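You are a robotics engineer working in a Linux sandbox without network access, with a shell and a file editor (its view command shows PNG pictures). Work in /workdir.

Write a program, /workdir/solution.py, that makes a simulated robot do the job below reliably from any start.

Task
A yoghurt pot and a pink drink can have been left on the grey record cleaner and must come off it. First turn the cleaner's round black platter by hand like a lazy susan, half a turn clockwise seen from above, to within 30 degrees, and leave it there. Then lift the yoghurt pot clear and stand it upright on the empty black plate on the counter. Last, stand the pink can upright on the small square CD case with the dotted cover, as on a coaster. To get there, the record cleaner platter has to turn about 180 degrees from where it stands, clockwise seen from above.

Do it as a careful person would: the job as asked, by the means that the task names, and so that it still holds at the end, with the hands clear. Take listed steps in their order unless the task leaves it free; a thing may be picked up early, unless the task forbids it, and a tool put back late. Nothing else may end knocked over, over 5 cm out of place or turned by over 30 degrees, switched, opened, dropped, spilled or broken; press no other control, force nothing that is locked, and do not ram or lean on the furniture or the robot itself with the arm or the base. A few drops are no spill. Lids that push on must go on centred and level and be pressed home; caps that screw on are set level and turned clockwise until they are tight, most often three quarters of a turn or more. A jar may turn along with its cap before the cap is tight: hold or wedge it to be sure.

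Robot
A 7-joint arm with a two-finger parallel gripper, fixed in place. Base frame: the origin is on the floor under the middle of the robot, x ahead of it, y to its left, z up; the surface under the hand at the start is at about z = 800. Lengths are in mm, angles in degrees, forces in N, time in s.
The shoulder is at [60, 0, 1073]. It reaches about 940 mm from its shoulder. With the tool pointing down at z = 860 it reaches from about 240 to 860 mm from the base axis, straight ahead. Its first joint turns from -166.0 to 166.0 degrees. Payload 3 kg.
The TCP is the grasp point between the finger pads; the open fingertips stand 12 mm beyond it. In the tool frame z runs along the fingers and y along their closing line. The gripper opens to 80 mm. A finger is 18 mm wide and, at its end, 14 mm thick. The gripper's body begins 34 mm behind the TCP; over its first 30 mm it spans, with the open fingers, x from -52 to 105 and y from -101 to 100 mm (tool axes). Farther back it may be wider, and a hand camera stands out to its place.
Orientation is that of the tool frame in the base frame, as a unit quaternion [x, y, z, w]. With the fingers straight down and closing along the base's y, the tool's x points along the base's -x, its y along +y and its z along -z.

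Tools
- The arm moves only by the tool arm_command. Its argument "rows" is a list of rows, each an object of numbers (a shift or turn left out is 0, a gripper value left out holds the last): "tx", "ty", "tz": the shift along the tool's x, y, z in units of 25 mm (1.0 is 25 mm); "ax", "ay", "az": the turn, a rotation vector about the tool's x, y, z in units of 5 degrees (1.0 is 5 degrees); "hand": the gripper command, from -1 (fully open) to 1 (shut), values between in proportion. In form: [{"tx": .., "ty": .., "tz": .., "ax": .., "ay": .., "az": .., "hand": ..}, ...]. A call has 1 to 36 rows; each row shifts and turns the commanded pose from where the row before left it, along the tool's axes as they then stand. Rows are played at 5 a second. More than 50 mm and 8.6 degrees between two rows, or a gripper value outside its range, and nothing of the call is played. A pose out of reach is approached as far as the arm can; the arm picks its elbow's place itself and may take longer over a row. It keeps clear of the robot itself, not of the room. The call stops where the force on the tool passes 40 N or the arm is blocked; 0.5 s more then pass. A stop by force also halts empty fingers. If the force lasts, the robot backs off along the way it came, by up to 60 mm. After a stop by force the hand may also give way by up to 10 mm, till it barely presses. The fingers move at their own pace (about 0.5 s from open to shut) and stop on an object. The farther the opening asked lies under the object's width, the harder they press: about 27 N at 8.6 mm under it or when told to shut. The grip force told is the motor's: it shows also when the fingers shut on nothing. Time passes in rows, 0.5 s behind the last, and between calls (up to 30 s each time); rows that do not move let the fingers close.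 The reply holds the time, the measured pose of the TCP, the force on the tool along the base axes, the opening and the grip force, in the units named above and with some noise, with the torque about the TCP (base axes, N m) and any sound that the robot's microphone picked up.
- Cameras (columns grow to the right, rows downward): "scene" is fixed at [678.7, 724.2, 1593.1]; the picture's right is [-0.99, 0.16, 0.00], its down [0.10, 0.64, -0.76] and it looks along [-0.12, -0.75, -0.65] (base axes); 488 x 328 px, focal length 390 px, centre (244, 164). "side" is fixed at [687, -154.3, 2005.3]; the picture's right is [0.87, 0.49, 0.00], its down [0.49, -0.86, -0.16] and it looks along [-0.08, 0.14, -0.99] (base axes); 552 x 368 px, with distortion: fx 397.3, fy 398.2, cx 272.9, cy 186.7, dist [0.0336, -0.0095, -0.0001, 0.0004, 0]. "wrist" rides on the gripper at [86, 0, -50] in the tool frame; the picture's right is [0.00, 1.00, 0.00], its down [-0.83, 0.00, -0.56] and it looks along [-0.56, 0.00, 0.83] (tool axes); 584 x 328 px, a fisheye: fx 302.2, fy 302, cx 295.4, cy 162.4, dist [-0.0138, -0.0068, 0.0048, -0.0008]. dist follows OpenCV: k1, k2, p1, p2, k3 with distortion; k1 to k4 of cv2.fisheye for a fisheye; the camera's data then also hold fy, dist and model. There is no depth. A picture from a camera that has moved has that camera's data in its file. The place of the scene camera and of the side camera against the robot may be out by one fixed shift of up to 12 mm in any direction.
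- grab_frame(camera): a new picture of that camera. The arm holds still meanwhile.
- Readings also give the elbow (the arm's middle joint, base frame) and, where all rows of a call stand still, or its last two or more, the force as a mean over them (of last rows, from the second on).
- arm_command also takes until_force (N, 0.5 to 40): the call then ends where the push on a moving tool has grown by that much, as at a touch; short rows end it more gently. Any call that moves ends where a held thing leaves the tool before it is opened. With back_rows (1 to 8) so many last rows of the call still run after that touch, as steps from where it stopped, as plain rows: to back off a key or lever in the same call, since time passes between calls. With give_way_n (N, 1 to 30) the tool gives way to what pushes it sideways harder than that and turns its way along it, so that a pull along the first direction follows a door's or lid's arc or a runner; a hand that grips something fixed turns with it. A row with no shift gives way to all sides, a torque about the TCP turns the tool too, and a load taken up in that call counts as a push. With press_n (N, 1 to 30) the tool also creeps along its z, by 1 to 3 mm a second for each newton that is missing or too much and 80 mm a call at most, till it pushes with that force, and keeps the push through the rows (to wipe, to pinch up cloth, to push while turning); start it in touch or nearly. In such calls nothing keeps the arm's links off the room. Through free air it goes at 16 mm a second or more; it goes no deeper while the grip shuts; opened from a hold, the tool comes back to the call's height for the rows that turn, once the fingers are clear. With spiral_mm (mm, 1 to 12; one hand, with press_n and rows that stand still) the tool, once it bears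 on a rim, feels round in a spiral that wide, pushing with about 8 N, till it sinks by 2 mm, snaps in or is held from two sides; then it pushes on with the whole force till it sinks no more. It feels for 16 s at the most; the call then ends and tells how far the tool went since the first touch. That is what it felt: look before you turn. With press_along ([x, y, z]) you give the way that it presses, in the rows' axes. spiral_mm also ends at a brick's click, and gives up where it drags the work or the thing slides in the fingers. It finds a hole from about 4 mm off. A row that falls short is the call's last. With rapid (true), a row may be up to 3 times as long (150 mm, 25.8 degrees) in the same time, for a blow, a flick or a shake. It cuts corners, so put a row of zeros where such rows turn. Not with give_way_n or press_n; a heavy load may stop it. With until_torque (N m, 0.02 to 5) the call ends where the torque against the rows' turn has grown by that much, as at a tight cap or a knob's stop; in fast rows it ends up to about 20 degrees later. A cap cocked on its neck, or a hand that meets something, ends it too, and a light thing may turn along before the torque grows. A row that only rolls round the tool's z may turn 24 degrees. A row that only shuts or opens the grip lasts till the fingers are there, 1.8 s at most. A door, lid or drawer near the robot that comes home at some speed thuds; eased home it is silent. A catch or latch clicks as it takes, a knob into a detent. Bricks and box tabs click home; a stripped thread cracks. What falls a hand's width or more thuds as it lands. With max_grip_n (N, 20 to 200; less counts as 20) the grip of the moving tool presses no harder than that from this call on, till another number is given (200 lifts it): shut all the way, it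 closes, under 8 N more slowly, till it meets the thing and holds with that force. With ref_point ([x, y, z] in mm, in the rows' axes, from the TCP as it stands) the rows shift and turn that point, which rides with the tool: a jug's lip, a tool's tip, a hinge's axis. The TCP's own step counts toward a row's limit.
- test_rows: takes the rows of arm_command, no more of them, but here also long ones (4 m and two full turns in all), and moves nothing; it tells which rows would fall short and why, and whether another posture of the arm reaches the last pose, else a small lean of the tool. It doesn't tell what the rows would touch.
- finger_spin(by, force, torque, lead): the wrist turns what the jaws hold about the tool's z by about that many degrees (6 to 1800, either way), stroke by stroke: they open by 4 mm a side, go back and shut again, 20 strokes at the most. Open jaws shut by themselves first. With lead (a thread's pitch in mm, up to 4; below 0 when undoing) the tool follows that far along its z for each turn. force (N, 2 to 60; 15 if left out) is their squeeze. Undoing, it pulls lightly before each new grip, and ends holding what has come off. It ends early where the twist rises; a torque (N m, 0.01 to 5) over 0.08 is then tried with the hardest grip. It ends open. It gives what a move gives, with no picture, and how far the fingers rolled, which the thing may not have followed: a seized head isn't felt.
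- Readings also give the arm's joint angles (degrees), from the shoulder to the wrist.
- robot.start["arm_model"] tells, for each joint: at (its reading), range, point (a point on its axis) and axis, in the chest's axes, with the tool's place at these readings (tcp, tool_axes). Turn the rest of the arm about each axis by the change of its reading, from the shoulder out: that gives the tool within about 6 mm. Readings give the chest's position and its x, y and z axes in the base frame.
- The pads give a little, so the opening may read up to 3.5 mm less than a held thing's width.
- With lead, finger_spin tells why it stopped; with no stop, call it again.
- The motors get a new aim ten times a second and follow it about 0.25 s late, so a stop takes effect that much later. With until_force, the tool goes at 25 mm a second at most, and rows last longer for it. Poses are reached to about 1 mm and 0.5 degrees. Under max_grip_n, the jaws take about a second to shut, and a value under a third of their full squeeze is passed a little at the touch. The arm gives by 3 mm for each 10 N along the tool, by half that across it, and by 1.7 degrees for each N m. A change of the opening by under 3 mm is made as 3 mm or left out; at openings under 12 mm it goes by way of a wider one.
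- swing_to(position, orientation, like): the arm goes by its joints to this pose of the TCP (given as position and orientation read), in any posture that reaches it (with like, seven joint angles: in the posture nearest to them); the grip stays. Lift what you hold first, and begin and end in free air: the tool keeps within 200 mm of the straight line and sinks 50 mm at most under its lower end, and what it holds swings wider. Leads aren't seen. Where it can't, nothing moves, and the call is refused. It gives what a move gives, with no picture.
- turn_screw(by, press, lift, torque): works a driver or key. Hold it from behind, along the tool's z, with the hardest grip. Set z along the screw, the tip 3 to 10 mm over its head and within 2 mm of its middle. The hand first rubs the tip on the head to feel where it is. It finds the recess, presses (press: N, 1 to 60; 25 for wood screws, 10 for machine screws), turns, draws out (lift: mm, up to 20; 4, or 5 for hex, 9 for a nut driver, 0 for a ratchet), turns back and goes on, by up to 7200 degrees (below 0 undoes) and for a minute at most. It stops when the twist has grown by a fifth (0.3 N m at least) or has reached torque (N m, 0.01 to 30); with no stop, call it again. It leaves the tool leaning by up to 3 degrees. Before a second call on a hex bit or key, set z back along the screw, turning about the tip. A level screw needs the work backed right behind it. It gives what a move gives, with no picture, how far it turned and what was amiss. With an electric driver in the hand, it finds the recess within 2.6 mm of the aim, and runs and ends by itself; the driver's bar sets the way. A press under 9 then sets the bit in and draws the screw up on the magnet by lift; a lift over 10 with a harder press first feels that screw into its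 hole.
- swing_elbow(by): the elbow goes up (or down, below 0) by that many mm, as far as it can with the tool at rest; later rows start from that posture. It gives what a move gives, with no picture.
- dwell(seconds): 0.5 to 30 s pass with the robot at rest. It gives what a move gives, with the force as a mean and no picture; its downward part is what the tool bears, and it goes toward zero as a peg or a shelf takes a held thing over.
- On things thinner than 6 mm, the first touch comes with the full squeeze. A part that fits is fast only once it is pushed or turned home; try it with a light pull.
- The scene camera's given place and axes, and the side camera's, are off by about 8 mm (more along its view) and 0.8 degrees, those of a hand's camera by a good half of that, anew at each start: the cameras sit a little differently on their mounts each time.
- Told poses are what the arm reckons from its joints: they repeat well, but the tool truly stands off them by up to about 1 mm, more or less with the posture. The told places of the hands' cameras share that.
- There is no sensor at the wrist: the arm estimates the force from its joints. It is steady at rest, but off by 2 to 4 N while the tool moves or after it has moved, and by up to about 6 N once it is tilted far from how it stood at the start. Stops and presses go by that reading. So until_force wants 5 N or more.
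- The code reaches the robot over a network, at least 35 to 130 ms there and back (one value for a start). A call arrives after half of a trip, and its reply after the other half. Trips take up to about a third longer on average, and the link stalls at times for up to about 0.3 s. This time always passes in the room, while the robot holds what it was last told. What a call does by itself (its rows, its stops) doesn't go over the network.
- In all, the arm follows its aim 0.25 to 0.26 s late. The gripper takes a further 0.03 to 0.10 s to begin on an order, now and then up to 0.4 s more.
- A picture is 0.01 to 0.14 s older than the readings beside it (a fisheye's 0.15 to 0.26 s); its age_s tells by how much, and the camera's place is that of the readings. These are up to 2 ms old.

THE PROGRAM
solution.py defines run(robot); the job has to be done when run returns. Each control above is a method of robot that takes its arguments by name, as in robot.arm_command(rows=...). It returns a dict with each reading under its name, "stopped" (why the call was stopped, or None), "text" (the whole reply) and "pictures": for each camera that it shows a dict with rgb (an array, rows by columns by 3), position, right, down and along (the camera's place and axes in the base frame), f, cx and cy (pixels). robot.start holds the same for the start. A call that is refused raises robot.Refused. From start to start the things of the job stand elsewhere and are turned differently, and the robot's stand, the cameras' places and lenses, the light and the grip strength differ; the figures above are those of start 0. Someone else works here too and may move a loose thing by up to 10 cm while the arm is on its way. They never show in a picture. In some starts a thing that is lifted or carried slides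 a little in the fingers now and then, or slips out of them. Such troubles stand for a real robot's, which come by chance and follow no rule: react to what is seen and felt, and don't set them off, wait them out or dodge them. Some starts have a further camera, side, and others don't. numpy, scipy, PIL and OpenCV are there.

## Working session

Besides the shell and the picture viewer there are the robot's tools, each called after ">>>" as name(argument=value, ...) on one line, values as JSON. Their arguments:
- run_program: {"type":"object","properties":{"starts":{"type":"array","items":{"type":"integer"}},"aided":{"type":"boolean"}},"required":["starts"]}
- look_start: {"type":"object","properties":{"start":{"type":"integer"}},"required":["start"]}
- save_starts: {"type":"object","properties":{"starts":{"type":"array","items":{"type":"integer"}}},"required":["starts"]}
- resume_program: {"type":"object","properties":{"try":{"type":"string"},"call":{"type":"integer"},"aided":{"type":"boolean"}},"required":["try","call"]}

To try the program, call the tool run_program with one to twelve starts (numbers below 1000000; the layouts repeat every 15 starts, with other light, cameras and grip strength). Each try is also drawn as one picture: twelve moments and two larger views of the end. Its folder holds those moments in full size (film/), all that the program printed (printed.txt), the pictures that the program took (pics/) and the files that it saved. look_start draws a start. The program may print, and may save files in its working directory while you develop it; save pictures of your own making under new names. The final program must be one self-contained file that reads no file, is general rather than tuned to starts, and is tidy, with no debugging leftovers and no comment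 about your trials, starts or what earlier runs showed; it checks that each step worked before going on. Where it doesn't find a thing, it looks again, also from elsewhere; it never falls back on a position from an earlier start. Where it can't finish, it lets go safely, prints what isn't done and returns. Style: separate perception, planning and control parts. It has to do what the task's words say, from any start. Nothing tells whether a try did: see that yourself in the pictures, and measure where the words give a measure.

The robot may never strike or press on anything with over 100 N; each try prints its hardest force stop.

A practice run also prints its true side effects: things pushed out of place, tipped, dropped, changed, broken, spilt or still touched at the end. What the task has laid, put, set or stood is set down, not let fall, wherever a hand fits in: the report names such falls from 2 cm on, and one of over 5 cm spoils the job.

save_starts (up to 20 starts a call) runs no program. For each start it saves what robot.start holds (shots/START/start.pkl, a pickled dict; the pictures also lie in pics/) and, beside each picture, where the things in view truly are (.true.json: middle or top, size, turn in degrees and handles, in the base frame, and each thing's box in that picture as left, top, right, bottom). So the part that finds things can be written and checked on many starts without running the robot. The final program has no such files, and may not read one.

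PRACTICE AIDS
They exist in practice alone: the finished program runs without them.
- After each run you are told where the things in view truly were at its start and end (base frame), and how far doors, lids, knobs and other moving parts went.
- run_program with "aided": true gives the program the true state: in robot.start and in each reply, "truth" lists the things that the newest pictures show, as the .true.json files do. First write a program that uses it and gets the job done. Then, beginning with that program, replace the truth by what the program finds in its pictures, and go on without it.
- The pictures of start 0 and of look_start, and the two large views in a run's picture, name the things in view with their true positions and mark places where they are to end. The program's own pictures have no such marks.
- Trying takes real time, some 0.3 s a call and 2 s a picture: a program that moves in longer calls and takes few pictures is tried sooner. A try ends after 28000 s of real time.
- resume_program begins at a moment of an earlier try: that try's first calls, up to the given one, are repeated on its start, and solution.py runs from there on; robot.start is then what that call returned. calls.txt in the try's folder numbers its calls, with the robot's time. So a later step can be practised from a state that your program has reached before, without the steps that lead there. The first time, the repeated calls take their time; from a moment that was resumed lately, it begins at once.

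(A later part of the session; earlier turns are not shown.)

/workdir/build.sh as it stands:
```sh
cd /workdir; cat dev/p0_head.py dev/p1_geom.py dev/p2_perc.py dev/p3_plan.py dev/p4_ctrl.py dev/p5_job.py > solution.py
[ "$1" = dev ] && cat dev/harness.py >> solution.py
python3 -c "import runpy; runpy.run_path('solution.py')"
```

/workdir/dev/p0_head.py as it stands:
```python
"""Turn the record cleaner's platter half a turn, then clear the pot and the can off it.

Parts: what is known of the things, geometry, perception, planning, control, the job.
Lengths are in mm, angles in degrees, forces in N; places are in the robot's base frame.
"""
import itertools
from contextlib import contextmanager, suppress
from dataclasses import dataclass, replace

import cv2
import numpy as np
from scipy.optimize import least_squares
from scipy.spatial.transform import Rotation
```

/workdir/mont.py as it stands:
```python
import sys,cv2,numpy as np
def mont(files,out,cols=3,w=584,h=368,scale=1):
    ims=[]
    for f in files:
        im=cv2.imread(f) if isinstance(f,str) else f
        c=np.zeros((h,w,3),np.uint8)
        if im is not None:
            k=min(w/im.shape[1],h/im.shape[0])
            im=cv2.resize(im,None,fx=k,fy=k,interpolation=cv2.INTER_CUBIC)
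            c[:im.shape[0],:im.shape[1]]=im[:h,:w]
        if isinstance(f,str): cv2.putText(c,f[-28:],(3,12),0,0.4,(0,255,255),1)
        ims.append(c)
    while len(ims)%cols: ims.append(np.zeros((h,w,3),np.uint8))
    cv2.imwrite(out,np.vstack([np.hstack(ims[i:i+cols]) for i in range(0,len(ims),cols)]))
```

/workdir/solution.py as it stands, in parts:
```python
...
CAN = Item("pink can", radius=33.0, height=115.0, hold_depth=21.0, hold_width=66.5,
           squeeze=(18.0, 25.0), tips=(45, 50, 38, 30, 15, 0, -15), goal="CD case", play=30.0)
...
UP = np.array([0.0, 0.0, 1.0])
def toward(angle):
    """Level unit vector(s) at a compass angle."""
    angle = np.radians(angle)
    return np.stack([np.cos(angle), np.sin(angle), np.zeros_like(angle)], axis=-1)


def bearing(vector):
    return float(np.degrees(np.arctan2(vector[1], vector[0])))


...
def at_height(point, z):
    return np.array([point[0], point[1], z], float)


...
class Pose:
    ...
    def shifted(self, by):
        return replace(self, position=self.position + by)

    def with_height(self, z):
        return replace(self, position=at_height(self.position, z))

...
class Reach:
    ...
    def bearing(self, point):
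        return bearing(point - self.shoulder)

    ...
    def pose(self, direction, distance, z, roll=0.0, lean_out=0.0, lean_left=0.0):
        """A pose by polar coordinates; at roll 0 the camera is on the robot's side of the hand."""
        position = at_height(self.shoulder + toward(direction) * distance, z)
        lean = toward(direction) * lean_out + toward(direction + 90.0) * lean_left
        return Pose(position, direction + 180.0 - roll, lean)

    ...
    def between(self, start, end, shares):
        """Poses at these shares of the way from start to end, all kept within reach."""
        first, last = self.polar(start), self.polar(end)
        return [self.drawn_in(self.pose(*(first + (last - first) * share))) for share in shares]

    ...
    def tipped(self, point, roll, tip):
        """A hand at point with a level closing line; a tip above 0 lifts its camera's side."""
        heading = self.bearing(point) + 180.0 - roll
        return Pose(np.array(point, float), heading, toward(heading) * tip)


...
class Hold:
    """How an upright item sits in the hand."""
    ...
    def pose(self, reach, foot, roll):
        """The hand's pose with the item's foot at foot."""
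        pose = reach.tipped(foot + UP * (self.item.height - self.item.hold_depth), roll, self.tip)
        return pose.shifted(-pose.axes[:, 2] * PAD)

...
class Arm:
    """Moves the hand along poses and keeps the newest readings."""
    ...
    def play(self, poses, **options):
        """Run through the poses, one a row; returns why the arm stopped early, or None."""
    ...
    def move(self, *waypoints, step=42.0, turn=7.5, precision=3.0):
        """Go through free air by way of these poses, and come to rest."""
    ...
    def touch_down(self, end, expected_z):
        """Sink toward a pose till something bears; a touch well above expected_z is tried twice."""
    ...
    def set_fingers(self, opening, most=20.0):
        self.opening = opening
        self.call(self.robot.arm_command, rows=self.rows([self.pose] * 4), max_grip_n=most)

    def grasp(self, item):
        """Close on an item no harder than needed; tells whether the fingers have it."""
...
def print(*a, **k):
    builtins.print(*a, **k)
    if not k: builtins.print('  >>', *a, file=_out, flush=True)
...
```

>>> run_program(starts=[17,23,27,29,101,103,105,111], aided=true)

```text
start 17: the program ran to its end; ended at 187 s after 76 calls; force stops 0; side effects: none; picture: runs/014_start17/film.png
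truly, at the start (base frame, mm): record cleaner platter middle [374.0, 713.0, 924.0], turned to -0.0 degrees (shut 0.0, open 360.0); yoghurt pot middle [412.0, 728.0, 966.0], turned -28.0 degrees; side plate middle [251.0, 340.0, 810.0], turned 43.0 degrees; drink can middle [325.0, 635.0, 989.0], turned 102.0 degrees; compact disc case middle [853.0, 256.0, 805.0], turned 73.0 degrees; record cleaner vacuum button middle [340.0, 509.0, 913.0], slid to -0.0 (shut 0.0, open 2.0); velvet record brush middle [35.0, 530.0, 816.0], turned 125.0 degrees
truly, at the end (base frame, mm): record cleaner platter middle [374.0, 713.0, 924.0], turned to 180.2 degrees (shut 0.0, open 360.0); yoghurt pot middle [251.0, 339.0, 840.0], turned 142.0 degrees; side plate middle [251.0, 340.0, 810.0], turned 43.0 degrees; drink can middle [852.0, 255.0, 868.0], turned -125.0 degrees; compact disc case middle [853.0, 256.0, 805.0], turned 73.0 degrees; disc polisher lid middle [621.0, 324.0, 842.0], turned to -0.0 degrees (shut 0.0, open 105.0); disc polisher middle [587.0, 290.0, 820.0], turned -45.0 degrees; disc polisher crank middle [536.0, 231.0, 850.0], turned to 0.0 degrees (shut 0.0, open 360.0)
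truly, parts that move: record cleaner platter turns from 0 (shut) to 360 (open) degrees: -0 at the start, -0.4 to 180.2 on the way, 180.2 at the end; record cleaner vacuum button slides from 0 (shut) to 2 (open) mm: -0 at the start, -0 to -0 on the way, -0 at the end; record cleaner power button slides from 0 (shut) to 2 (open) mm: -0 at the start, -0 to -0 on the way, -0 at the end; record cleaner fluid button slides from 0 (shut) to 2 (open) mm: -0 at the start, -0 to -0 on the way, -0 at the end; record cleaner turn button slides from 0 (shut) to 2 (open) mm: -0 at the start, -0 to -0 on the way, -0 at the end; record cleaner suction arm turns from 0 (shut) to 50 (open) degrees: 0 at the start, 0 to 0 on the way, 0 at the end; record cleaner velvet lips slides from 0 (shut) to 4 (open) mm: -0 at the start, -0 to -0 on the way, -0 at the end; disc polisher crank turns from 0 (shut) to 360 (open) degrees: 0 at the start, 0 to 0 on the way, 0 at the end
Done; the platter has turned by 180 degrees.

start 23: the program ran to its end; ended at 215 s after 91 calls; force stops 0; side effects: none; picture: runs/014_start23/film.png
truly, at the start (base frame, mm): record cleaner platter middle [338.0, 748.0, 924.0], turned to -0.0 degrees (shut 0.0, open 360.0); yoghurt pot middle [383.0, 785.0, 966.0], turned -50.0 degrees; side plate middle [175.0, 402.0, 810.0], turned 125.0 degrees; drink can middle [261.0, 770.0, 989.0], turned -42.0 degrees; compact disc case middle [769.0, 266.0, 805.0], turned -94.0 degrees; record cleaner vacuum button middle [304.0, 544.0, 913.0], slid to -0.0 (shut 0.0, open 2.0); record cleaner fluid button middle [332.0, 516.0, 913.0], slid to -0.0 (shut 0.0, open 2.0); record cleaner turn button middle [361.0, 488.0, 913.0], slid to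 -0.0 (shut 0.0, open 2.0); record cleaner power button middle [389.0, 460.0, 913.0], slid to -0.0 (shut 0.0, open 2.0); record cleaner velvet lips middle [471.0, 563.0, 935.0], slid to -0.0 (shut 0.0, open 4.0); record cleaner suction arm middle [516.0, 608.0, 948.0], turned to 0.0 degrees (shut 0.0, open 50.0)
truly, at the end (base frame, mm): record cleaner platter middle [338.0, 748.0, 924.0], turned to 181.0 degrees (shut 0.0, open 360.0); yoghurt pot middle [175.0, 402.0, 840.0], turned 132.0 degrees; side plate middle [175.0, 402.0, 810.0], turned 125.0 degrees; drink can middle [771.0, 268.0, 868.0], turned 97.0 degrees; compact disc case middle [769.0, 266.0, 805.0], turned -94.0 degrees; disc polisher lid middle [586.0, 360.0, 842.0], turned to -0.0 degrees (shut 0.0, open 105.0); disc polisher crank middle [500.0, 266.0, 850.0], turned to 0.0 degrees (shut 0.0, open 360.0); disc polisher middle [552.0, 325.0, 820.0], turned -45.0 degrees; disc middle [580.0, 42.0, 801.0], turned 29.0 degrees
truly, parts that move: record cleaner platter turns from 0 (shut) to 360 (open) degrees: -0 at the start, -0.2 to 181 on the way, 181 at the end; record cleaner vacuum button slides from 0 (shut) to 2 (open) mm: -0 at the start, -0 to -0 on the way, -0 at the end; record cleaner fluid button slides from 0 (shut) to 2 (open) mm: -0 at the start, -0 to -0 on the way, -0 at the end; record cleaner turn button slides from 0 (shut) to 2 (open) mm: -0 at the start, -0 to -0 on the way, -0 at the end; record cleaner power button slides from 0 (shut) to 2 (open) mm: -0 at the start, -0 to -0 on the way, -0 at the end; record cleaner velvet lips slides from 0 (shut) to 4 (open) mm: -0 at the start, -0 to -0 on the way, -0 at the end; record cleaner suction arm turns from 0 (shut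) to 50 (open) degrees: 0 at the start, 0 to 0 on the way, 0 at the end; disc polisher lid turns from 0 (shut) to 105 (open) degrees: -0 at the start, -0 to -0 on the way, -0 at the end
Setback: the arm was stopped (stopped in row 7: the held thing left the tool; the commanded pose is now the measured one).
Done; the platter has turned by 180 degrees.

start 27: the program ran to its end; ended at 563 s after 186 calls; force stops 0; side effects: soda can tipped; soda can on the floor; soda can was dropped, not set down; picture: runs/014_start27/film.png
truly, at the start (base frame, mm): record cleaner platter middle [338.0, 748.0, 924.0], turned to -0.0 degrees (shut 0.0, open 360.0); yoghurt pot middle [418.0, 807.0, 966.0], turned 119.0 degrees; side plate middle [228.0, 346.0, 810.0], turned 139.0 degrees; drink can middle [271.0, 736.0, 989.0], turned -52.0 degrees; compact disc case middle [738.0, 228.0, 805.0], turned -13.0 degrees; velvet record brush middle [0.0, 566.0, 816.0], turned 125.0 degrees
truly, at the end (base frame, mm): record cleaner platter middle [338.0, 748.0, 924.0], turned to 180.2 degrees (shut 0.0, open 360.0); yoghurt pot middle [229.0, 343.0, 840.0], turned -71.0 degrees; side plate middle [228.0, 346.0, 810.0], turned 139.0 degrees; drink can middle [781.0, -44.0, 33.0], turned 41.0 degrees; compact disc case middle [742.0, 228.0, 805.0], turned -11.0 degrees; reel recorder power button middle [113.0, -523.0, 923.0], slid to -0.0 (shut 0.0, open 2.0); reel recorder speed knob middle [79.0, -560.0, 930.0], turned to 0.0 degrees (shut 0.0, open 60.0); clamped supply reel middle [233.0, -764.0, 931.0], turned to -0.0 degrees (shut 0.0, open 360.0)
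truly, parts that move: record cleaner platter turns from 0 (shut) to 360 (open) degrees: -0 at the start, -0 to 180.3 on the way, 180.2 at the end; record cleaner fluid button slides from 0 (shut) to 2 (open) mm: -0 at the start, -0 to -0 on the way, -0 at the end; record cleaner vacuum button slides from 0 (shut) to 2 (open) mm: -0 at the start, -0 to -0 on the way, -0 at the end; record cleaner turn button slides from 0 (shut) to 2 (open) mm: -0 at the start, -0 to -0 on the way, -0 at the end; record cleaner power button slides from 0 (shut) to 2 (open) mm: -0 at the start, -0 to -0 on the way, -0 at the end; record cleaner suction arm turns from 0 (shut) to 50 (open) degrees: 0 at the start, 0 to 0 on the way, 0 at the end; record cleaner velvet lips slides from 0 (shut) to 4 (open) mm: -0 at the start, -0 to -0 on the way, -0 at the end; disc polisher crank turns from 0 (shut) to 360 (open) degrees: 0 at the start, 0 to 0 on the way, 0 at the end
Setback: the arm was stopped (stopped in row 28: the held thing left the tool; the commanded pose is now the measured one).
Setback: the pink can is not where it was.
Setback: the pink can was not found standing anywhere.
Setback: the pink can was not found standing anywhere.
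Setback: the pink can was not found standing anywhere.
Setback: the pink can was not found standing anywhere.
Setback: the pink can was not found standing anywhere.
Setback: the pink can was not found standing anywhere.
Setback: the pink can could not be stood on the CD case.
Not done: stand the pink can on the CD case.

start 29: the program ran to its end; ended at 201 s after 81 calls; force stops 0; side effects: none; picture: runs/014_start29/film.png
truly, at the start (base frame, mm): record cleaner platter middle [338.0, 748.0, 924.0], turned to -0.0 degrees (shut 0.0, open 360.0); yoghurt pot middle [403.0, 768.0, 966.0], turned -68.0 degrees; side plate middle [187.0, 363.0, 810.0], turned -142.0 degrees; drink can middle [326.0, 689.0, 989.0], turned -42.0 degrees; compact disc case middle [805.0, 225.0, 805.0], turned -141.0 degrees; record cleaner power button middle [389.0, 460.0, 913.0], slid to -0.0 (shut 0.0, open 2.0); record cleaner turn button middle [361.0, 488.0, 913.0], slid to -0.0 (shut 0.0, open 2.0); disc polisher crank middle [500.0, 266.0, 850.0], turned to 0.0 degrees (shut 0.0, open 360.0); record cleaner fluid button middle [332.0, 516.0, 913.0], slid to -0.0 (shut 0.0, open 2.0); record cleaner vacuum button middle [304.0, 544.0, 913.0], slid to -0.0 (shut 0.0, open 2.0)
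truly, at the end (base frame, mm): record cleaner platter middle [338.0, 748.0, 924.0], turned to 180.7 degrees (shut 0.0, open 360.0); yoghurt pot middle [184.0, 361.0, 840.0], turned 109.0 degrees; side plate middle [187.0, 363.0, 810.0], turned -142.0 degrees; drink can middle [808.0, 226.0, 868.0], turned 80.0 degrees; compact disc case middle [805.0, 225.0, 805.0], turned -141.0 degrees; disc polisher lid middle [586.0, 360.0, 842.0], turned to -0.0 degrees (shut 0.0, open 105.0); disc polisher crank middle [500.0, 266.0, 850.0], turned to 0.0 degrees (shut 0.0, open 360.0); disc polisher middle [552.0, 325.0, 820.0], turned -45.0 degrees; disc middle [580.0, 42.0, 801.0], turned 29.0 degrees
truly, parts that move: record cleaner platter turns from 0 (shut) to 360 (open) degrees: -0 at the start, -0 to 180.7 on the way, 180.7 at the end; record cleaner power button slides from 0 (shut) to 2 (open) mm: -0 at the start, -0 to -0 on the way, -0 at the end; record cleaner turn button slides from 0 (shut) to 2 (open) mm: -0 at the start, -0 to -0 on the way, -0 at the end; disc polisher crank turns from 0 (shut) to 360 (open) degrees: 0 at the start, 0 to 0 on the way, 0 at the end; record cleaner fluid button slides from 0 (shut) to 2 (open) mm: -0 at the start, -0 to -0 on the way, -0 at the end; record cleaner vacuum button slides from 0 (shut) to 2 (open) mm: -0 at the start, -0 to -0 on the way, -0 at the end; record cleaner velvet lips slides from 0 (shut) to 4 (open) mm: -0 at the start, -0 to -0 on the way, -0 at the end; record cleaner suction arm turns from 0 (shut) to 50 (open) degrees: 0 at the start, 0 to 0 on the way, 0 at the end
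Done; the platter has turned by 179 degrees.

start 101: the program ran to its end; ended at 174 s after 72 calls; force stops 0; side effects: none; picture: runs/014_start101/film.png
truly, at the start (base frame, mm): record cleaner platter middle [373.0, 713.0, 924.0], turned to 0.0 degrees (shut 0.0, open 360.0); yoghurt pot middle [398.0, 767.0, 966.0], turned -17.0 degrees; side plate middle [246.0, 304.0, 810.0], turned -131.0 degrees; drink can middle [345.0, 665.0, 989.0], turned -150.0 degrees; compact disc case middle [878.0, 255.0, 805.0], turned 43.0 degrees; record cleaner vacuum button middle [339.0, 509.0, 913.0], slid to -0.0 (shut 0.0, open 2.0); record cleaner fluid button middle [368.0, 481.0, 913.0], slid to -0.0 (shut 0.0, open 2.0); record cleaner turn button middle [396.0, 453.0, 913.0], slid to -0.0 (shut 0.0, open 2.0); record cleaner power button middle [424.0, 424.0, 913.0], slid to -0.0 (shut 0.0, open 2.0); record cleaner velvet lips middle [506.0, 528.0, 935.0], slid to -0.0 (shut 0.0, open 4.0)
truly, at the end (base frame, mm): record cleaner platter middle [373.0, 713.0, 924.0], turned to 180.3 degrees (shut 0.0, open 360.0); yoghurt pot middle [247.0, 304.0, 840.0], turned 155.0 degrees; side plate middle [246.0, 304.0, 810.0], turned -131.0 degrees; drink can middle [876.0, 256.0, 868.0], turned -11.0 degrees; compact disc case middle [878.0, 255.0, 805.0], turned 43.0 degrees; disc polisher lid middle [621.0, 324.0, 842.0], turned to -0.0 degrees (shut 0.0, open 105.0); disc polisher middle [587.0, 290.0, 820.0], turned -45.0 degrees; disc polisher crank middle [536.0, 231.0, 850.0], turned to 0.0 degrees (shut 0.0, open 360.0)
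truly, parts that move: record cleaner platter turns from 0 (shut) to 360 (open) degrees: 0 at the start, -0.2 to 180.3 on the way, 180.3 at the end; record cleaner vacuum button slides from 0 (shut) to 2 (open) mm: -0 at the start, -0 to -0 on the way, -0 at the end; record cleaner fluid button slides from 0 (shut) to 2 (open) mm: -0 at the start, -0 to -0 on the way, -0 at the end; record cleaner turn button slides from 0 (shut) to 2 (open) mm: -0 at the start, -0 to -0 on the way, -0 at the end; record cleaner power button slides from 0 (shut) to 2 (open) mm: -0 at the start, -0 to -0 on the way, -0 at the end; record cleaner velvet lips slides from 0 (shut) to 4 (open) mm: -0 at the start, -0 to -0 on the way, -0 at the end; record cleaner suction arm turns from 0 (shut) to 50 (open) degrees: 0 at the start, 0 to 0 on the way, 0 at the end; disc polisher lid turns from 0 (shut) to 105 (open) degrees: -0 at the start, -0 to -0 on the way, -0 at the end
Done; the platter has turned by 180 degrees.

start 103: the program ran to its end; ended at 159 s after 66 calls; force stops 0; side effects: none; picture: runs/014_start103/film.png
truly, at the start (base frame, mm): record cleaner platter middle [409.0, 607.0, 924.0], turned to 0.0 degrees (shut 0.0, open 360.0); yoghurt pot middle [372.0, 689.0, 966.0], turned 111.0 degrees; side plate middle [361.0, 163.0, 810.0], turned 45.0 degrees; drink can middle [400.0, 563.0, 989.0], turned -48.0 degrees; compact disc case middle [916.0, 195.0, 805.0], turned -37.0 degrees; record cleaner vacuum button middle [375.0, 403.0, 913.0], slid to -0.0 (shut 0.0, open 2.0); record cleaner fluid button middle [403.0, 375.0, 913.0], slid to -0.0 (shut 0.0, open 2.0); record cleaner turn button middle [431.0, 346.0, 913.0], slid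 to -0.0 (shut 0.0, open 2.0); velvet record brush middle [71.0, 424.0, 816.0], turned 125.0 degrees; record cleaner power button middle [460.0, 318.0, 913.0], slid to -0.0 (shut 0.0, open 2.0); record cleaner middle [431.0, 559.0, 867.0], turned -45.0 degrees; record cleaner velvet lips middle [542.0, 421.0, 935.0], slid to -0.0 (shut 0.0, open 4.0); record cleaner suction arm middle [587.0, 466.0, 948.0], turned to 0.0 degrees (shut 0.0, open 50.0)
truly, at the end (base frame, mm): record cleaner platter middle [409.0, 607.0, 924.0], turned to 179.3 degrees (shut 0.0, open 360.0); yoghurt pot middle [359.0, 162.0, 840.0], turned -93.0 degrees; side plate middle [361.0, 163.0, 810.0], turned 45.0 degrees; drink can middle [916.0, 195.0, 868.0], turned 82.0 degrees; compact disc case middle [916.0, 195.0, 805.0], turned -37.0 degrees; disc polisher lid middle [657.0, 218.0, 842.0], turned to -0.0 degrees (shut 0.0, open 105.0); disc polisher middle [622.0, 184.0, 820.0], turned -45.0 degrees; disc polisher crank middle [571.0, 125.0, 850.0], turned to 0.0 degrees (shut 0.0, open 360.0)
truly, parts that move: record cleaner platter turns from 0 (shut) to 360 (open) degrees: 0 at the start, -0.4 to 179.8 on the way, 179.3 at the end; record cleaner vacuum button slides from 0 (shut) to 2 (open) mm: -0 at the start, -0 to -0 on the way, -0 at the end; record cleaner fluid button slides from 0 (shut) to 2 (open) mm: -0 at the start, -0 to -0 on the way, -0 at the end; record cleaner turn button slides from 0 (shut) to 2 (open) mm: -0 at the start, -0 to -0 on the way, -0 at the end; record cleaner power button slides from 0 (shut) to 2 (open) mm: -0 at the start, -0 to -0 on the way, -0 at the end; record cleaner velvet lips slides from 0 (shut) to 4 (open) mm: -0 at the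 start, -0 to -0 on the way, -0 at the end; record cleaner suction arm turns from 0 (shut) to 50 (open) degrees: 0 at the start, 0 to 0 on the way, 0 at the end; disc polisher lid turns from 0 (shut) to 105 (open) degrees: -0 at the start, -0 to -0 on the way, -0 at the end
Done; the platter has turned by 179 degrees.

start 105: the program ran to its end; ended at 161 s after 66 calls; force stops 0; side effects: none; picture: runs/014_start105/film.png
truly, at the start (base frame, mm): record cleaner platter middle [768.0, 290.0, 924.0], turned to -0.0 degrees (shut 0.0, open 360.0); yoghurt pot middle [795.0, 314.0, 966.0], turned 90.0 degrees; side plate middle [418.0, 166.0, 810.0], turned -175.0 degrees; drink can middle [682.0, 283.0, 989.0], turned 21.0 degrees; compact disc case middle [614.0, -391.0, 805.0], turned -122.0 degrees; velvet record brush middle [400.0, 400.0, 816.0], turned 80.0 degrees
truly, at the end (base frame, mm): record cleaner platter middle [768.0, 290.0, 924.0], turned to 180.6 degrees (shut 0.0, open 360.0); yoghurt pot middle [418.0, 166.0, 840.0], turned -89.0 degrees; side plate middle [418.0, 166.0, 810.0], turned -175.0 degrees; drink can middle [615.0, -392.0, 868.0], turned 144.0 degrees; compact disc case middle [614.0, -391.0, 805.0], turned -122.0 degrees; disc polisher crank middle [542.0, -165.0, 850.0], turned to 0.0 degrees (shut 0.0, open 360.0); disc middle [440.0, -380.0, 801.0], turned -16.0 degrees; disc polisher lid middle [669.0, -160.0, 842.0], turned to -0.0 degrees (shut 0.0, open 105.0); disc polisher middle [620.0, -160.0, 820.0], turned -90.0 degrees
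truly, parts that move: record cleaner platter turns from 0 (shut) to 360 (open) degrees: -0 at the start, -0.3 to 181.7 on the way, 180.6 at the end; record cleaner vacuum button slides from 0 (shut) to 2 (open) mm: -0 at the start, -0 to -0 on the way, -0 at the end; record cleaner fluid button slides from 0 (shut) to 2 (open) mm: -0 at the start, -0 to -0 on the way, -0 at the end; record cleaner turn button slides from 0 (shut) to 2 (open) mm: -0 at the start, -0 to -0 on the way, -0 at the end; record cleaner power button slides from 0 (shut) to 2 (open) mm: -0 at the start, -0 to -0 on the way, -0 at the end; record cleaner velvet lips slides from 0 (shut) to 4 (open) mm: -0 at the start, -0 to -0 on the way, -0 at the end; record cleaner suction arm turns from 0 (shut) to 50 (open) degrees: 0 at the start, 0 to 0 on the way, 0 at the end; disc polisher lid turns from 0 (shut) to 105 (open) degrees: -0 at the start, -0 to -0 on the way, -0 at the end
Done; the platter has turned by 181 degrees.

start 111: the program ran to its end; ended at 165 s after 66 calls; force stops 0; side effects: none; picture: runs/014_start111/film.png
truly, at the start (base frame, mm): record cleaner platter middle [338.0, 677.0, 924.0], turned to -0.0 degrees (shut 0.0, open 360.0); yoghurt pot middle [346.0, 718.0, 966.0], turned 60.0 degrees; side plate middle [226.0, 274.0, 810.0], turned -133.0 degrees; drink can middle [264.0, 628.0, 989.0], turned -144.0 degrees; compact disc case middle [881.0, 304.0, 805.0], turned 44.0 degrees; record cleaner power button middle [389.0, 389.0, 913.0], slid to -0.0 (shut 0.0, open 2.0); record cleaner turn button middle [361.0, 417.0, 913.0], slid to -0.0 (shut 0.0, open 2.0); record cleaner fluid button middle [332.0, 445.0, 913.0], slid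 to -0.0 (shut 0.0, open 2.0); record cleaner vacuum button middle [304.0, 474.0, 913.0], slid to -0.0 (shut 0.0, open 2.0); record cleaner velvet lips middle [471.0, 492.0, 935.0], slid to -0.0 (shut 0.0, open 4.0); record cleaner suction arm middle [516.0, 537.0, 948.0], turned to 0.0 degrees (shut 0.0, open 50.0)
truly, at the end (base frame, mm): record cleaner platter middle [338.0, 677.0, 924.0], turned to 178.4 degrees (shut 0.0, open 360.0); yoghurt pot middle [227.0, 274.0, 840.0], turned -129.0 degrees; side plate middle [226.0, 274.0, 810.0], turned -133.0 degrees; drink can middle [877.0, 305.0, 868.0], turned -7.0 degrees; compact disc case middle [881.0, 304.0, 805.0], turned 44.0 degrees; disc polisher lid middle [586.0, 289.0, 842.0], turned to -0.0 degrees (shut 0.0, open 105.0); disc polisher middle [552.0, 255.0, 820.0], turned -45.0 degrees
truly, parts that move: record cleaner platter turns from 0 (shut) to 360 (open) degrees: -0 at the start, -0.5 to 180.5 on the way, 178.4 at the end; record cleaner power button slides from 0 (shut) to 2 (open) mm: -0 at the start, -0 to -0 on the way, -0 at the end; record cleaner turn button slides from 0 (shut) to 2 (open) mm: -0 at the start, -0 to -0 on the way, -0 at the end; record cleaner fluid button slides from 0 (shut) to 2 (open) mm: -0 at the start, -0 to -0 on the way, -0 at the end; record cleaner vacuum button slides from 0 (shut) to 2 (open) mm: -0 at the start, -0 to -0 on the way, -0 at the end; record cleaner velvet lips slides from 0 (shut) to 4 (open) mm: -0 at the start, -0 to -0 on the way, -0 at the end; record cleaner suction arm turns from 0 (shut) to 50 (open) degrees: 0 at the start, 0 to 0 on the way, 0 at the end; disc polisher lid turns from 0 (shut) to 105 (open) degrees: -0 at the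 start, -0 to -0 on the way, -0 at the end
Done; the platter has turned by 179 degrees.
```

```bash
cd /workdir && for s in 23 27; do echo == $s; n=$(grep -n -m1 ">>" runs/014_start$s/trace.txt | cut -d: -f1); sed -n "$((n-7)),$((n+8))p" runs/014_start$s/trace.txt | sed -E 's/ q \[[^]]*\]//' | cut -c1-190; done; echo; for s in 17 23 27 29 101 103 105 111; do echo $s $(grep -E "max_grip_n': 25" runs/014_start$s/trace.txt | sed -E 's/.* w ([0-9.]+) gf ([0-9.]+).*/\1:\2/') '|' $(grep -E "TRUE drink can.*tilt" runs/014_start$s/trace.txt | sed -E 's/.*, ([0-9.]+)\] tilt (.*)/\1t\2/' | tail -n 4); done
```

```text
== 23
63 look wrist
    sight_can 1.70 [415.0, 728.0, 932.0] err [0.3, 0.6]
64 arm 5  t 159.9 [397.3, 691.0, 1067.3] F [0.0, -0.5, -1.1] w 80.1 gf 0.0  
65 arm 12 {'until_force': 8.0} t 162.9 [414.8, 725.6, 1027.8] F [-0.5, 0.7, -0.6] w 80.1 gf 0.1  
66 arm 4 {'max_grip_n': 25.0} t 164.6 [414.7, 725.6, 1027.7] F [-0.6, 0.9, -0.8] w 65.8 gf 17.9  
67 arm 4 {'max_grip_n': 25.0} t 166.0 [415.1, 726.0, 1027.8] F [-2.8, 1.2, -0.6] w 65.8 gf 26.1  
68 arm 7  t 167.9 [414.2, 725.9, 1053.0] F [-3.7, 1.3, 0.8] w 60.6 gf 0.8 stopped in row 7: the held thing left the tool 
  >> Setback: the arm was stopped (stopped in row 7: the held thing left the tool; the commanded pose is now the measured one).
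69 arm 4 {'max_grip_n': 20.0} t 169.6 [414.3, 725.8, 1052.8] F [-1.7, 0.9, -0.8] w 79.6 gf 0.1  
70 arm 12  t 172.7 [396.4, 688.8, 1203.6] F [0.2, -0.3, -1.0] w 79.6 gf 0.0  
71 look wrist
      TRUE platter 180.8
    sight_can 2.17 [414.0, 727.0, 932.0] err [1.0, 0.7]
    sight_case 1.26 [773.0, 266.0, 810.0] err [3.7, 0.4]
72 arm 8  t 176.1 [396.2, 689.6, 1137.2] F [-0.5, 0.0, -1.0] w 79.6 gf 0.0  
73 look wrist
== 27
    sight_can 1.90 [405.0, 760.0, 932.0] err [0.1, -0.0]
63 arm 2  t 164.7 [388.2, 722.3, 1067.1] F [-0.2, -0.4, 2.0] w 80.0 gf 0.1  
64 arm 12 {'until_force': 8.0} t 167.8 [404.7, 757.8, 1028.2] F [0.2, 0.4, 2.6] w 80.0 gf 0.0  
65 arm 4 {'max_grip_n': 25.0} t 169.8 [404.4, 758.0, 1027.9] F [-0.5, 0.1, 2.8] w 65.3 gf 17.6  
66 arm 4 {'max_grip_n': 25.0} t 171.2 [404.3, 758.0, 1027.9] F [-0.4, 0.3, 2.7] w 65.1 gf 25.0  
67 arm 7  t 173.3 [404.8, 758.4, 1052.9] F [0.0, 0.3, -2.4] w 65.0 gf 25.0  
68 arm 36  t 179.7 [612.9, 208.6, 1085.1] F [0.1, 0.4, 0.0] w 59.2 gf 0.0 stopped in row 28: the held thing left the tool ['heard: thud']
  >> Setback: the arm was stopped (stopped in row 28: the held thing left the tool; the commanded pose is now the measured one).
69 arm 4 {'max_grip_n': 20.0} t 181.5 [612.7, 208.7, 1085.0] F [0.0, 0.2, -0.6] w 80.0 gf 0.1  
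70 arm 8  t 183.8 [574.3, 194.3, 1071.2] F [-1.4, -1.1, -0.4] w 80.0 gf 0.1  ['heard: thud']
71 look wrist
      TRUE drink can [405.0, 760.0, 989.0] -> [781.0, -44.0, 33.0] tilt 90
      TRUE compact disc case [738.0, 228.0, 805.0] -> [742.0, 228.0, 805.0] tilt 0
    sight_can 0.39 [597.0, 102.0, 800.0] err [-184.2, 145.6]
    sight_can 0.71 [734.0, 147.0, 932.0] err [-47.1, 190.9]
    sight_can 0.90 [758.0, 127.0, 910.0] err [-23.5, 170.7]

17 65.9:17.7 65.9:23.1 | 989.0t0 996.0t1 962.0t1 868.0t0
23 65.8:17.9 65.8:26.1 65.8:18.2 | 989.0t0 997.0t1 962.0t1 868.0t0
27 65.3:17.6 65.1:25.0 | 989.0t0 989.0t0 989.0t0 33.0t90
29 65.6:19.6 | 989.0t0 989.0t1 955.0t1 868.0t0
101 65.7:18.6 | 989.0t0 992.0t1 957.0t1 868.0t0
103 65.8:18.6 | 989.0t0 995.0t0 959.0t0 868.0t0
105 65.8:21.7 | 989.0t0 997.0t0 962.0t1 868.0t0
111 65.1:17.5 65.1:23.8 | 989.0t0 998.0t0 962.0t0 868.0t0
```

```bash
cd /workdir && bash build.sh && cat >> solution.py <<'E'

def run(robot):
    import pickle
    robot.start.setdefault("arm_model", {"point": [[0,0,0],[60,0,0]]})
    arm = Arm(robot); arm.opening = 60.0
    start = arm.pose
    end = arm.reach.tipped(np.array([612.0, 208.0, 1085.0]), -180, 45)
    poses = arm.reach.between(start, end, np.linspace(0, 1, 31)[1:])
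    ims = []
    for k in range(0, 30, 2):
        st = arm.play(poses[k:k+2])
        r = robot.grab_frame(camera="wrist"); ims.append(r["pictures"]["wrist"]["rgb"])
        t = [x for x in r["truth"] if x["name"] == "drink can"]
        print(k, arm.reading["time"], np.round(arm.pose.position), arm.width, arm.reading["grip_force"],
              t and (np.round(np.array(t[0]["centre"]) - arm.pose.position, 1), t[0].get("tilt")), st or "")
        if st: break
    pickle.dump(ims, open("ims.pkl", "wb"))
E
```

```text
(no output)
```

>>> resume_program(try="runs/014_start27", call=67, aided=true)

```text
start 27: the program ran to its end; ended at 193 s after 28 calls; force stops 0; side effects: soda can tipped; soda can was dropped, not set down; drink can was let fall 18 cm into its place; picture: runs/015_start27/film.png
truly, at the start (base frame, mm): record cleaner platter middle [338.0, 748.0, 924.0], turned to -0.0 degrees (shut 0.0, open 360.0); yoghurt pot middle [418.0, 807.0, 966.0], turned 119.0 degrees; side plate middle [228.0, 346.0, 810.0], turned 139.0 degrees; drink can middle [271.0, 736.0, 989.0], turned -52.0 degrees; compact disc case middle [738.0, 228.0, 805.0], turned -13.0 degrees; velvet record brush middle [0.0, 566.0, 816.0], turned 125.0 degrees
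truly, at the end (base frame, mm): record cleaner platter middle [338.0, 748.0, 924.0], turned to 180.2 degrees (shut 0.0, open 360.0); yoghurt pot middle [229.0, 343.0, 840.0], turned -71.0 degrees; side plate middle [228.0, 346.0, 810.0], turned 139.0 degrees; drink can middle [712.0, 202.0, 843.0], turned 88.0 degrees; compact disc case middle [738.0, 228.0, 805.0], turned -13.0 degrees; disc polisher crank middle [500.0, 266.0, 850.0], turned to -0.0 degrees (shut 0.0, open 360.0); disc polisher lid middle [586.0, 360.0, 842.0], turned to -0.0 degrees (shut 0.0, open 105.0); disc polisher middle [552.0, 325.0, 820.0], turned -45.0 degrees; record cleaner power button middle [389.0, 460.0, 913.0], slid to -0.0 (shut 0.0, open 2.0); disc middle [580.0, 42.0, 801.0], turned 29.0 degrees; record cleaner velvet lips middle [471.0, 563.0, 935.0], slid to -0.0 (shut 0.0, open 4.0); record cleaner suction arm middle [516.0, 608.0, 948.0], turned to 0.0 degrees (shut 0.0, open 50.0)
truly, parts that move: record cleaner platter turns from 0 (shut) to 360 (open) degrees: -0 at the start, -0 to 180.3 on the way, 180.2 at the end; record cleaner fluid button slides from 0 (shut) to 2 (open) mm: -0 at the start, -0 to -0 on the way, -0 at the end; record cleaner vacuum button slides from 0 (shut) to 2 (open) mm: -0 at the start, -0 to -0 on the way, -0 at the end; record cleaner velvet lips slides from 0 (shut) to 4 (open) mm: -0 at the start, -0 to -0 on the way, -0 at the end; record cleaner suction arm turns from 0 (shut) to 50 (open) degrees: 0 at the start, 0 to 0 on the way, 0 at the end; disc polisher crank turns from 0 (shut) to 360 (open) degrees: 0 at the start, 0 to 0 on the way, -0 at the end; disc polisher lid turns from 0 (shut) to 105 (open) degrees: -0 at the start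, -0 to -0 on the way, -0 at the end; record cleaner power button slides from 0 (shut) to 2 (open) mm: -0 at the start, -0 to -0 on the way, -0 at the end
0 174.5 [ 436.  725. 1055.] 65.0 24.4 (array([  0.2,   1.3, -44.7]), 1) 
2 175.7 [ 465.  690. 1057.] 65.3 24.8 (array([  1.7,   1.7, -50.3]), 1) 
4 176.9 [ 492.  656. 1060.] 65.0 24.7 (array([  2. ,   0.4, -51. ]), 2) 
6 178.1 [ 516.  617. 1064.] 65.0 24.3 (array([  1.7,   1.6, -49.9]), 0) 
8 180.0 [ 538.  582. 1061.] 65.0 25.1 (array([  1.5,   1.4, -50.4]), 0) 
10 181.3 [ 556.  544. 1066.] 65.0 24.6 (array([  1.8,   2.2, -50.9]), 1) 
12 182.7 [ 573.  505. 1067.] 65.0 24.3 (array([  1.6,   2. , -50.3]), 0) 
14 183.9 [ 585.  467. 1071.] 65.0 24.6 (array([  2.6,   1. , -50.7]), 0) 
16 185.2 [ 597.  429. 1071.] 65.0 24.5 (array([  1.9,   1.9, -50.3]), 0) 
18 186.6 [ 606.  391. 1075.] 65.0 24.9 (array([  2.4,   2. , -51. ]), 0) 
20 188.5 [ 612.  353. 1076.] 65.0 24.2 (array([  2.1,   1.1, -50.5]), 0) 
22 189.9 [ 615.  315. 1078.] 65.0 24.6 (array([  2. ,   1.1, -50.1]), 0) 
24 191.2 [ 616.  278. 1081.] 65.0 24.8 (array([  0.7,   3.5, -49.6]), 0) 
26 192.4 [ 616.  258. 1083.] 59.2 0.2 (array([  96.5,  -53.3, -239.6]), 90) stopped in row 2: the held thing left the tool; the commanded pose is now the measured one
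```

```bash
cd /workdir && cat > dev/t10.py <<'E'
import pickle,glob,sys,numpy as np
for f in sorted(glob.glob(sys.argv[1])):
    L=pickle.load(open(f,'rb')); out=[]
    for r in L[1:]:
        if 55<r['grip_width']<70:
            nm='yoghurt pot' if r['grip_width']<63.8 else 'drink can'
            t=[x for x in r.get('truth',[]) if x['name']==nm]
            if t: out.append(f"{nm[:1]}{t[0]['centre'][2]-r['position'][2]:.0f}/{t[0].get('tilt',0)}")
    print(f[5:-8],' '.join(out))
E
python3 dev/t10.py 'runs/01[34]*/log.pkl'; python3 - <<'E'
import pickle,numpy as np
from mont import mont
ims=pickle.load(open('runs/015_start27/ims.pkl','rb'))
L=pickle.load(open('runs/014_start29/log.pkl','rb'))
ref=[r['pictures']['wrist']['rgb'] for r in L[1:] if 64<r['grip_width']<70]
pot=[r['pictures']['wrist']['rgb'] for r in L[1:] if 55<r['grip_width']<64]
mont([np.ascontiguousarray(i[...,::-1]) for i in (ref[0],ims[0],ims[6],pot[0])],'v/z.png',2,584,328)
E
```

```text
013_start10 y-19/0 y-20/0 d-39/1 d-39/1
013_start2 
013_start3 y-19/0 y-19/0 d-38/0 d-39/0
013_start5 y-20/0 y-19/0 d-38/1 d-38/0
013_start7 y-19/0 y-19/0 d-39/1 d-38/1
013_start8 
014_start101 y-19/0 y-20/0 d-44/1 d-44/1
014_start103 y-20/0 y-20/1 d-42/0 d-42/0
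014_start105 y-19/0 y-20/0 d-39/0 d-38/1
014_start111 y-18/1 y-18/0 d-40/0 d-39/0
014_start17 y-25/0 y-24/0 d-38/1 d-39/1
014_start23 y-19/1 y-19/1 d-39/1 d-39/1
014_start27 y-19/1 y-19/0
014_start29 y-19/1 y-19/1 d-46/1 d-46/1
```

View /workdir/v/z.png

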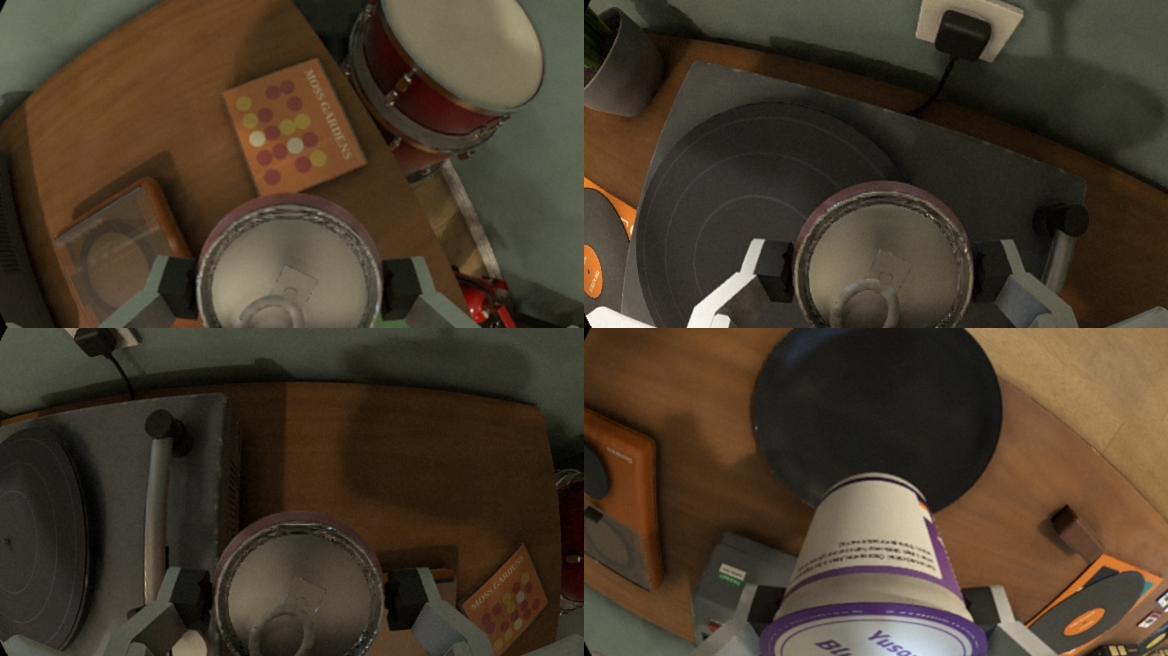

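```bash
cd /workdir && bash build.sh && cat >> solution.py <<'E'

def run(robot):
    import pickle
    robot.start.setdefault("arm_model", {"point": [[0,0,0],[60,0,0]]})
    arm = Arm(robot); arm.opening = 60.0
    home = arm.pose; log = []; out = []
    side = toward(arm.reach.bearing(home.position) + 90); inward = -toward(arm.reach.bearing(home.position))
    def see():
        r = robot.grab_frame(camera="wrist")
        t = [x for x in r["truth"] if x["name"] == "drink can"][0]
        log.append({**r, **{k: arm.reading[k] for k in ("position", "orientation", "grip_width")}})
        return np.array(t["centre"], float), t.get("tilt")
    for k in range(36):
        end = home.shifted(inward * 45 + side * (50 if k % 2 else -50))
        try: arm.move(end, step=32.0); lost = False
        except Setback as e: lost = True
        c, tilt = see(); slid = arm.pose.position[2] - c[2] - 38.9
        out.append(f"{slid:.0f}" + ("LOST" if lost else ""))
        if tilt and tilt > 20: break
        if slid > 8 or lost:
            if not lost: arm.touch_down(arm.pose.with_height(1020), 1028 + slid)
            arm.set_fingers(80.0); c, _ = see()
            arm.move(Hold(CAN, 45).pose(arm.reach, at_height(c, 932), arm.roll), step=8.0)
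            arm.grasp(CAN); arm.move(arm.pose.shifted(UP * 25), step=10.0); out.append("R")
    print(" ".join(out))
    pickle.dump(log, open("hold.pkl", "wb"))
E
for s in 29 101; do grep -A1 "max_grip_n': 25" runs/014_start$s/trace.txt | tail -n 1 | cut -c1-60; done
```

```text
67 arm 7  t 170.8 [350.4, 803.6, 1052.4] F [0.9, -0.2, -3.8]
59 arm 7  t 145.7 [402.0, 759.9, 1053.4] F [1.6, -1.2, -3.8]
```

>>> resume_program(try="runs/014_start27", call=67, aided=true)

```text
start 27: the program ran to its end; ended at 281 s after 84 calls; force stops 0; side effects: soda can is still touched; picture: runs/016_start27/film.png
truly, at the start (base frame, mm): record cleaner platter middle [338.0, 748.0, 924.0], turned to -0.0 degrees (shut 0.0, open 360.0); yoghurt pot middle [418.0, 807.0, 966.0], turned 119.0 degrees; side plate middle [228.0, 346.0, 810.0], turned 139.0 degrees; drink can middle [271.0, 736.0, 989.0], turned -52.0 degrees; compact disc case middle [738.0, 228.0, 805.0], turned -13.0 degrees; velvet record brush middle [0.0, 566.0, 816.0], turned 125.0 degrees
truly, at the end (base frame, mm): record cleaner platter middle [338.0, 748.0, 924.0], turned to 178.5 degrees (shut 0.0, open 360.0); yoghurt pot middle [229.0, 343.0, 840.0], turned -71.0 degrees; side plate middle [228.0, 346.0, 810.0], turned 139.0 degrees; drink can middle [341.0, 740.0, 1013.0], turned 129.0 degrees; compact disc case middle [738.0, 228.0, 805.0], turned -13.0 degrees; record cleaner middle [361.0, 700.0, 867.0], turned -45.0 degrees; record cleaner vacuum button middle [304.0, 544.0, 913.0], slid to -0.0 (shut 0.0, open 2.0); record cleaner suction arm middle [516.0, 608.0, 948.0], turned to 0.0 degrees (shut 0.0, open 50.0); record cleaner velvet lips middle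 [471.0, 563.0, 935.0], slid to -0.0 (shut 0.0, open 4.0); record cleaner fluid button middle [332.0, 516.0, 913.0], slid to -0.0 (shut 0.0, open 2.0); record cleaner turn button middle [361.0, 488.0, 913.0], slid to -0.0 (shut 0.0, open 2.0); record cleaner plug middle [586.0, 855.0, 940.0], turned -45.0 degrees; record cleaner cord middle [554.0, 843.0, 836.0]; velvet record brush middle [0.0, 566.0, 816.0], turned 125.0 degrees
truly, parts that move: record cleaner platter turns from 0 (shut) to 360 (open) degrees: -0 at the start, -0 to 180.2 on the way, 178.5 at the end; record cleaner suction arm turns from 0 (shut) to 50 (open) degrees: 0 at the start, 0 to 0 on the way, 0 at the end; record cleaner vacuum button slides from 0 (shut) to 2 (open) mm: -0 at the start, -0 to -0 on the way, -0 at the end; record cleaner fluid button slides from 0 (shut) to 2 (open) mm: -0 at the start, -0 to -0 on the way, -0 at the end; record cleaner turn button slides from 0 (shut) to 2 (open) mm: -0 at the start, -0 to -0 on the way, -0 at the end; disc polisher lid turns from 0 (shut) to 105 (open) degrees: -0 at the start, -0 to -0 on the way, -0 at the end; record cleaner velvet lips slides from 0 (shut) to 4 (open) mm: -0 at the start, -0 to -0 on the way, -0 at the end
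-1 -1 -1 -0 -0 -0 -0 -1 4 4 4 4 4 5 4 5 10 R -0 -0 1 0 1 0 0 5 6 5 5 6 5 5 6 5 5 13 R 0
```

```bash
cd /workdir && bash build.sh && cat >> solution.py <<'E'

def run(robot):
    robot.start.setdefault("arm_model", {"point": [[0,0,0],[60,0,0]]})
    arm = Arm(robot); arm.opening = 60.0
    start = arm.pose
    end = arm.reach.tipped(np.array([612.0, 150.0, 1085.0]), -180, 45)
    for pose in arm.reach.between(start, end, np.linspace(0, 1, 11)[1:]):
        try: arm.move(pose, step=32.0); st = ""
        except Setback as e: st = "LOST"
        r = robot.grab_frame(camera="wrist")
        t = [x for x in r["truth"] if x["name"] == "drink can"]
        print(arm.reading["time"], np.round(arm.pose.position), arm.width, t and round(arm.pose.position[2] - t[0]["centre"][2] - 38.9), np.round(arm.reading["joint angles"]), st)
        if st: break
E
```

```text
(no output)
```

>>> resume_program(try="runs/014_start27", call=67, aided=true)

```text
start 27: the program ran to its end; ended at 195 s after 20 calls; force stops 0; side effects: soda can is still touched; picture: runs/017_start27/film.png
truly, at the start (base frame, mm): record cleaner platter middle [338.0, 748.0, 924.0], turned to -0.0 degrees (shut 0.0, open 360.0); yoghurt pot middle [418.0, 807.0, 966.0], turned 119.0 degrees; side plate middle [228.0, 346.0, 810.0], turned 139.0 degrees; drink can middle [271.0, 736.0, 989.0], turned -52.0 degrees; compact disc case middle [738.0, 228.0, 805.0], turned -13.0 degrees; velvet record brush middle [0.0, 566.0, 816.0], turned 125.0 degrees
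truly, at the end (base frame, mm): record cleaner platter middle [338.0, 748.0, 924.0], turned to 180.2 degrees (shut 0.0, open 360.0); yoghurt pot middle [229.0, 343.0, 840.0], turned -71.0 degrees; side plate middle [228.0, 346.0, 810.0], turned 139.0 degrees; drink can middle [614.0, 152.0, 1047.0], turned 77.0 degrees; compact disc case middle [738.0, 228.0, 805.0], turned -13.0 degrees; disc polisher crank middle [500.0, 266.0, 850.0], turned to 0.0 degrees (shut 0.0, open 360.0); disc middle [580.0, 42.0, 801.0], turned 29.0 degrees; disc polisher lid middle [586.0, 360.0, 842.0], turned to -0.0 degrees (shut 0.0, open 105.0); disc polisher middle [552.0, 325.0, 820.0], turned -45.0 degrees
truly, parts that move: record cleaner platter turns from 0 (shut) to 360 (open) degrees: -0 at the start, -0 to 180.2 on the way, 180.2 at the end; record cleaner suction arm turns from 0 (shut) to 50 (open) degrees: 0 at the start, 0 to 0 on the way, 0 at the end; record cleaner vacuum button slides from 0 (shut) to 2 (open) mm: -0 at the start, -0 to -0 on the way, -0 at the end; record cleaner fluid button slides from 0 (shut) to 2 (open) mm: -0 at the start, -0 to -0 on the way, -0 at the end; record cleaner turn button slides from 0 (shut) to 2 (open) mm: -0 at the start, -0 to -0 on the way, -0 at the end; disc polisher lid turns from 0 (shut) to 105 (open) degrees: -0 at the start, -0 to -0 on the way, -0 at the end; record cleaner velvet lips slides from 0 (shut) to 4 (open) mm: -0 at the start, -0 to -0 on the way, -0 at the end; disc polisher crank turns from 0 (shut) to 360 (open) degrees: 0 at the start, 0 to 0 on the way, 0 at the end
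175.3 [ 457.  703. 1056.] 65.1 -1 [  70.   33.  -10.   93.   18.   10. -193.] 
177.6 [ 502.  643. 1060.] 65.1 0 [  66.   28.  -11.  100.   17.    8. -192.] 
179.8 [ 541.  582. 1062.] 65.1 -1 [  57.   23.   -6.  107.   14.    5. -191.] 
182.1 [ 571.  519. 1066.] 65.1 0 [  54.   19.   -8.  113.   13.    3. -190.] 
184.2 [ 596.  455. 1068.] 65.1 0 [  50.   15.   -8.  119.   12.    2. -189.] 
186.4 [ 611.  392. 1072.] 65.1 0 [  44.   10.   -6.  124.   13.   -0. -191.] 
188.6 [ 621.  328. 1076.] 65.1 0 [  42.    6.  -10.  130.   10.   -1. -188.] 
190.7 [ 624.  267. 1080.] 65.1 1 [  42.    2.  -16.  135.    3.   -2. -182.] 
192.8 [ 622.  206. 1080.] 65.1 0 [  37.   -2.  -18.  140.   -6.   -2. -175.] 
194.8 [ 612.  151. 1085.] 65.1 -1 [  30.   -7.  -19.  144.  -22.   -2. -162.]
```

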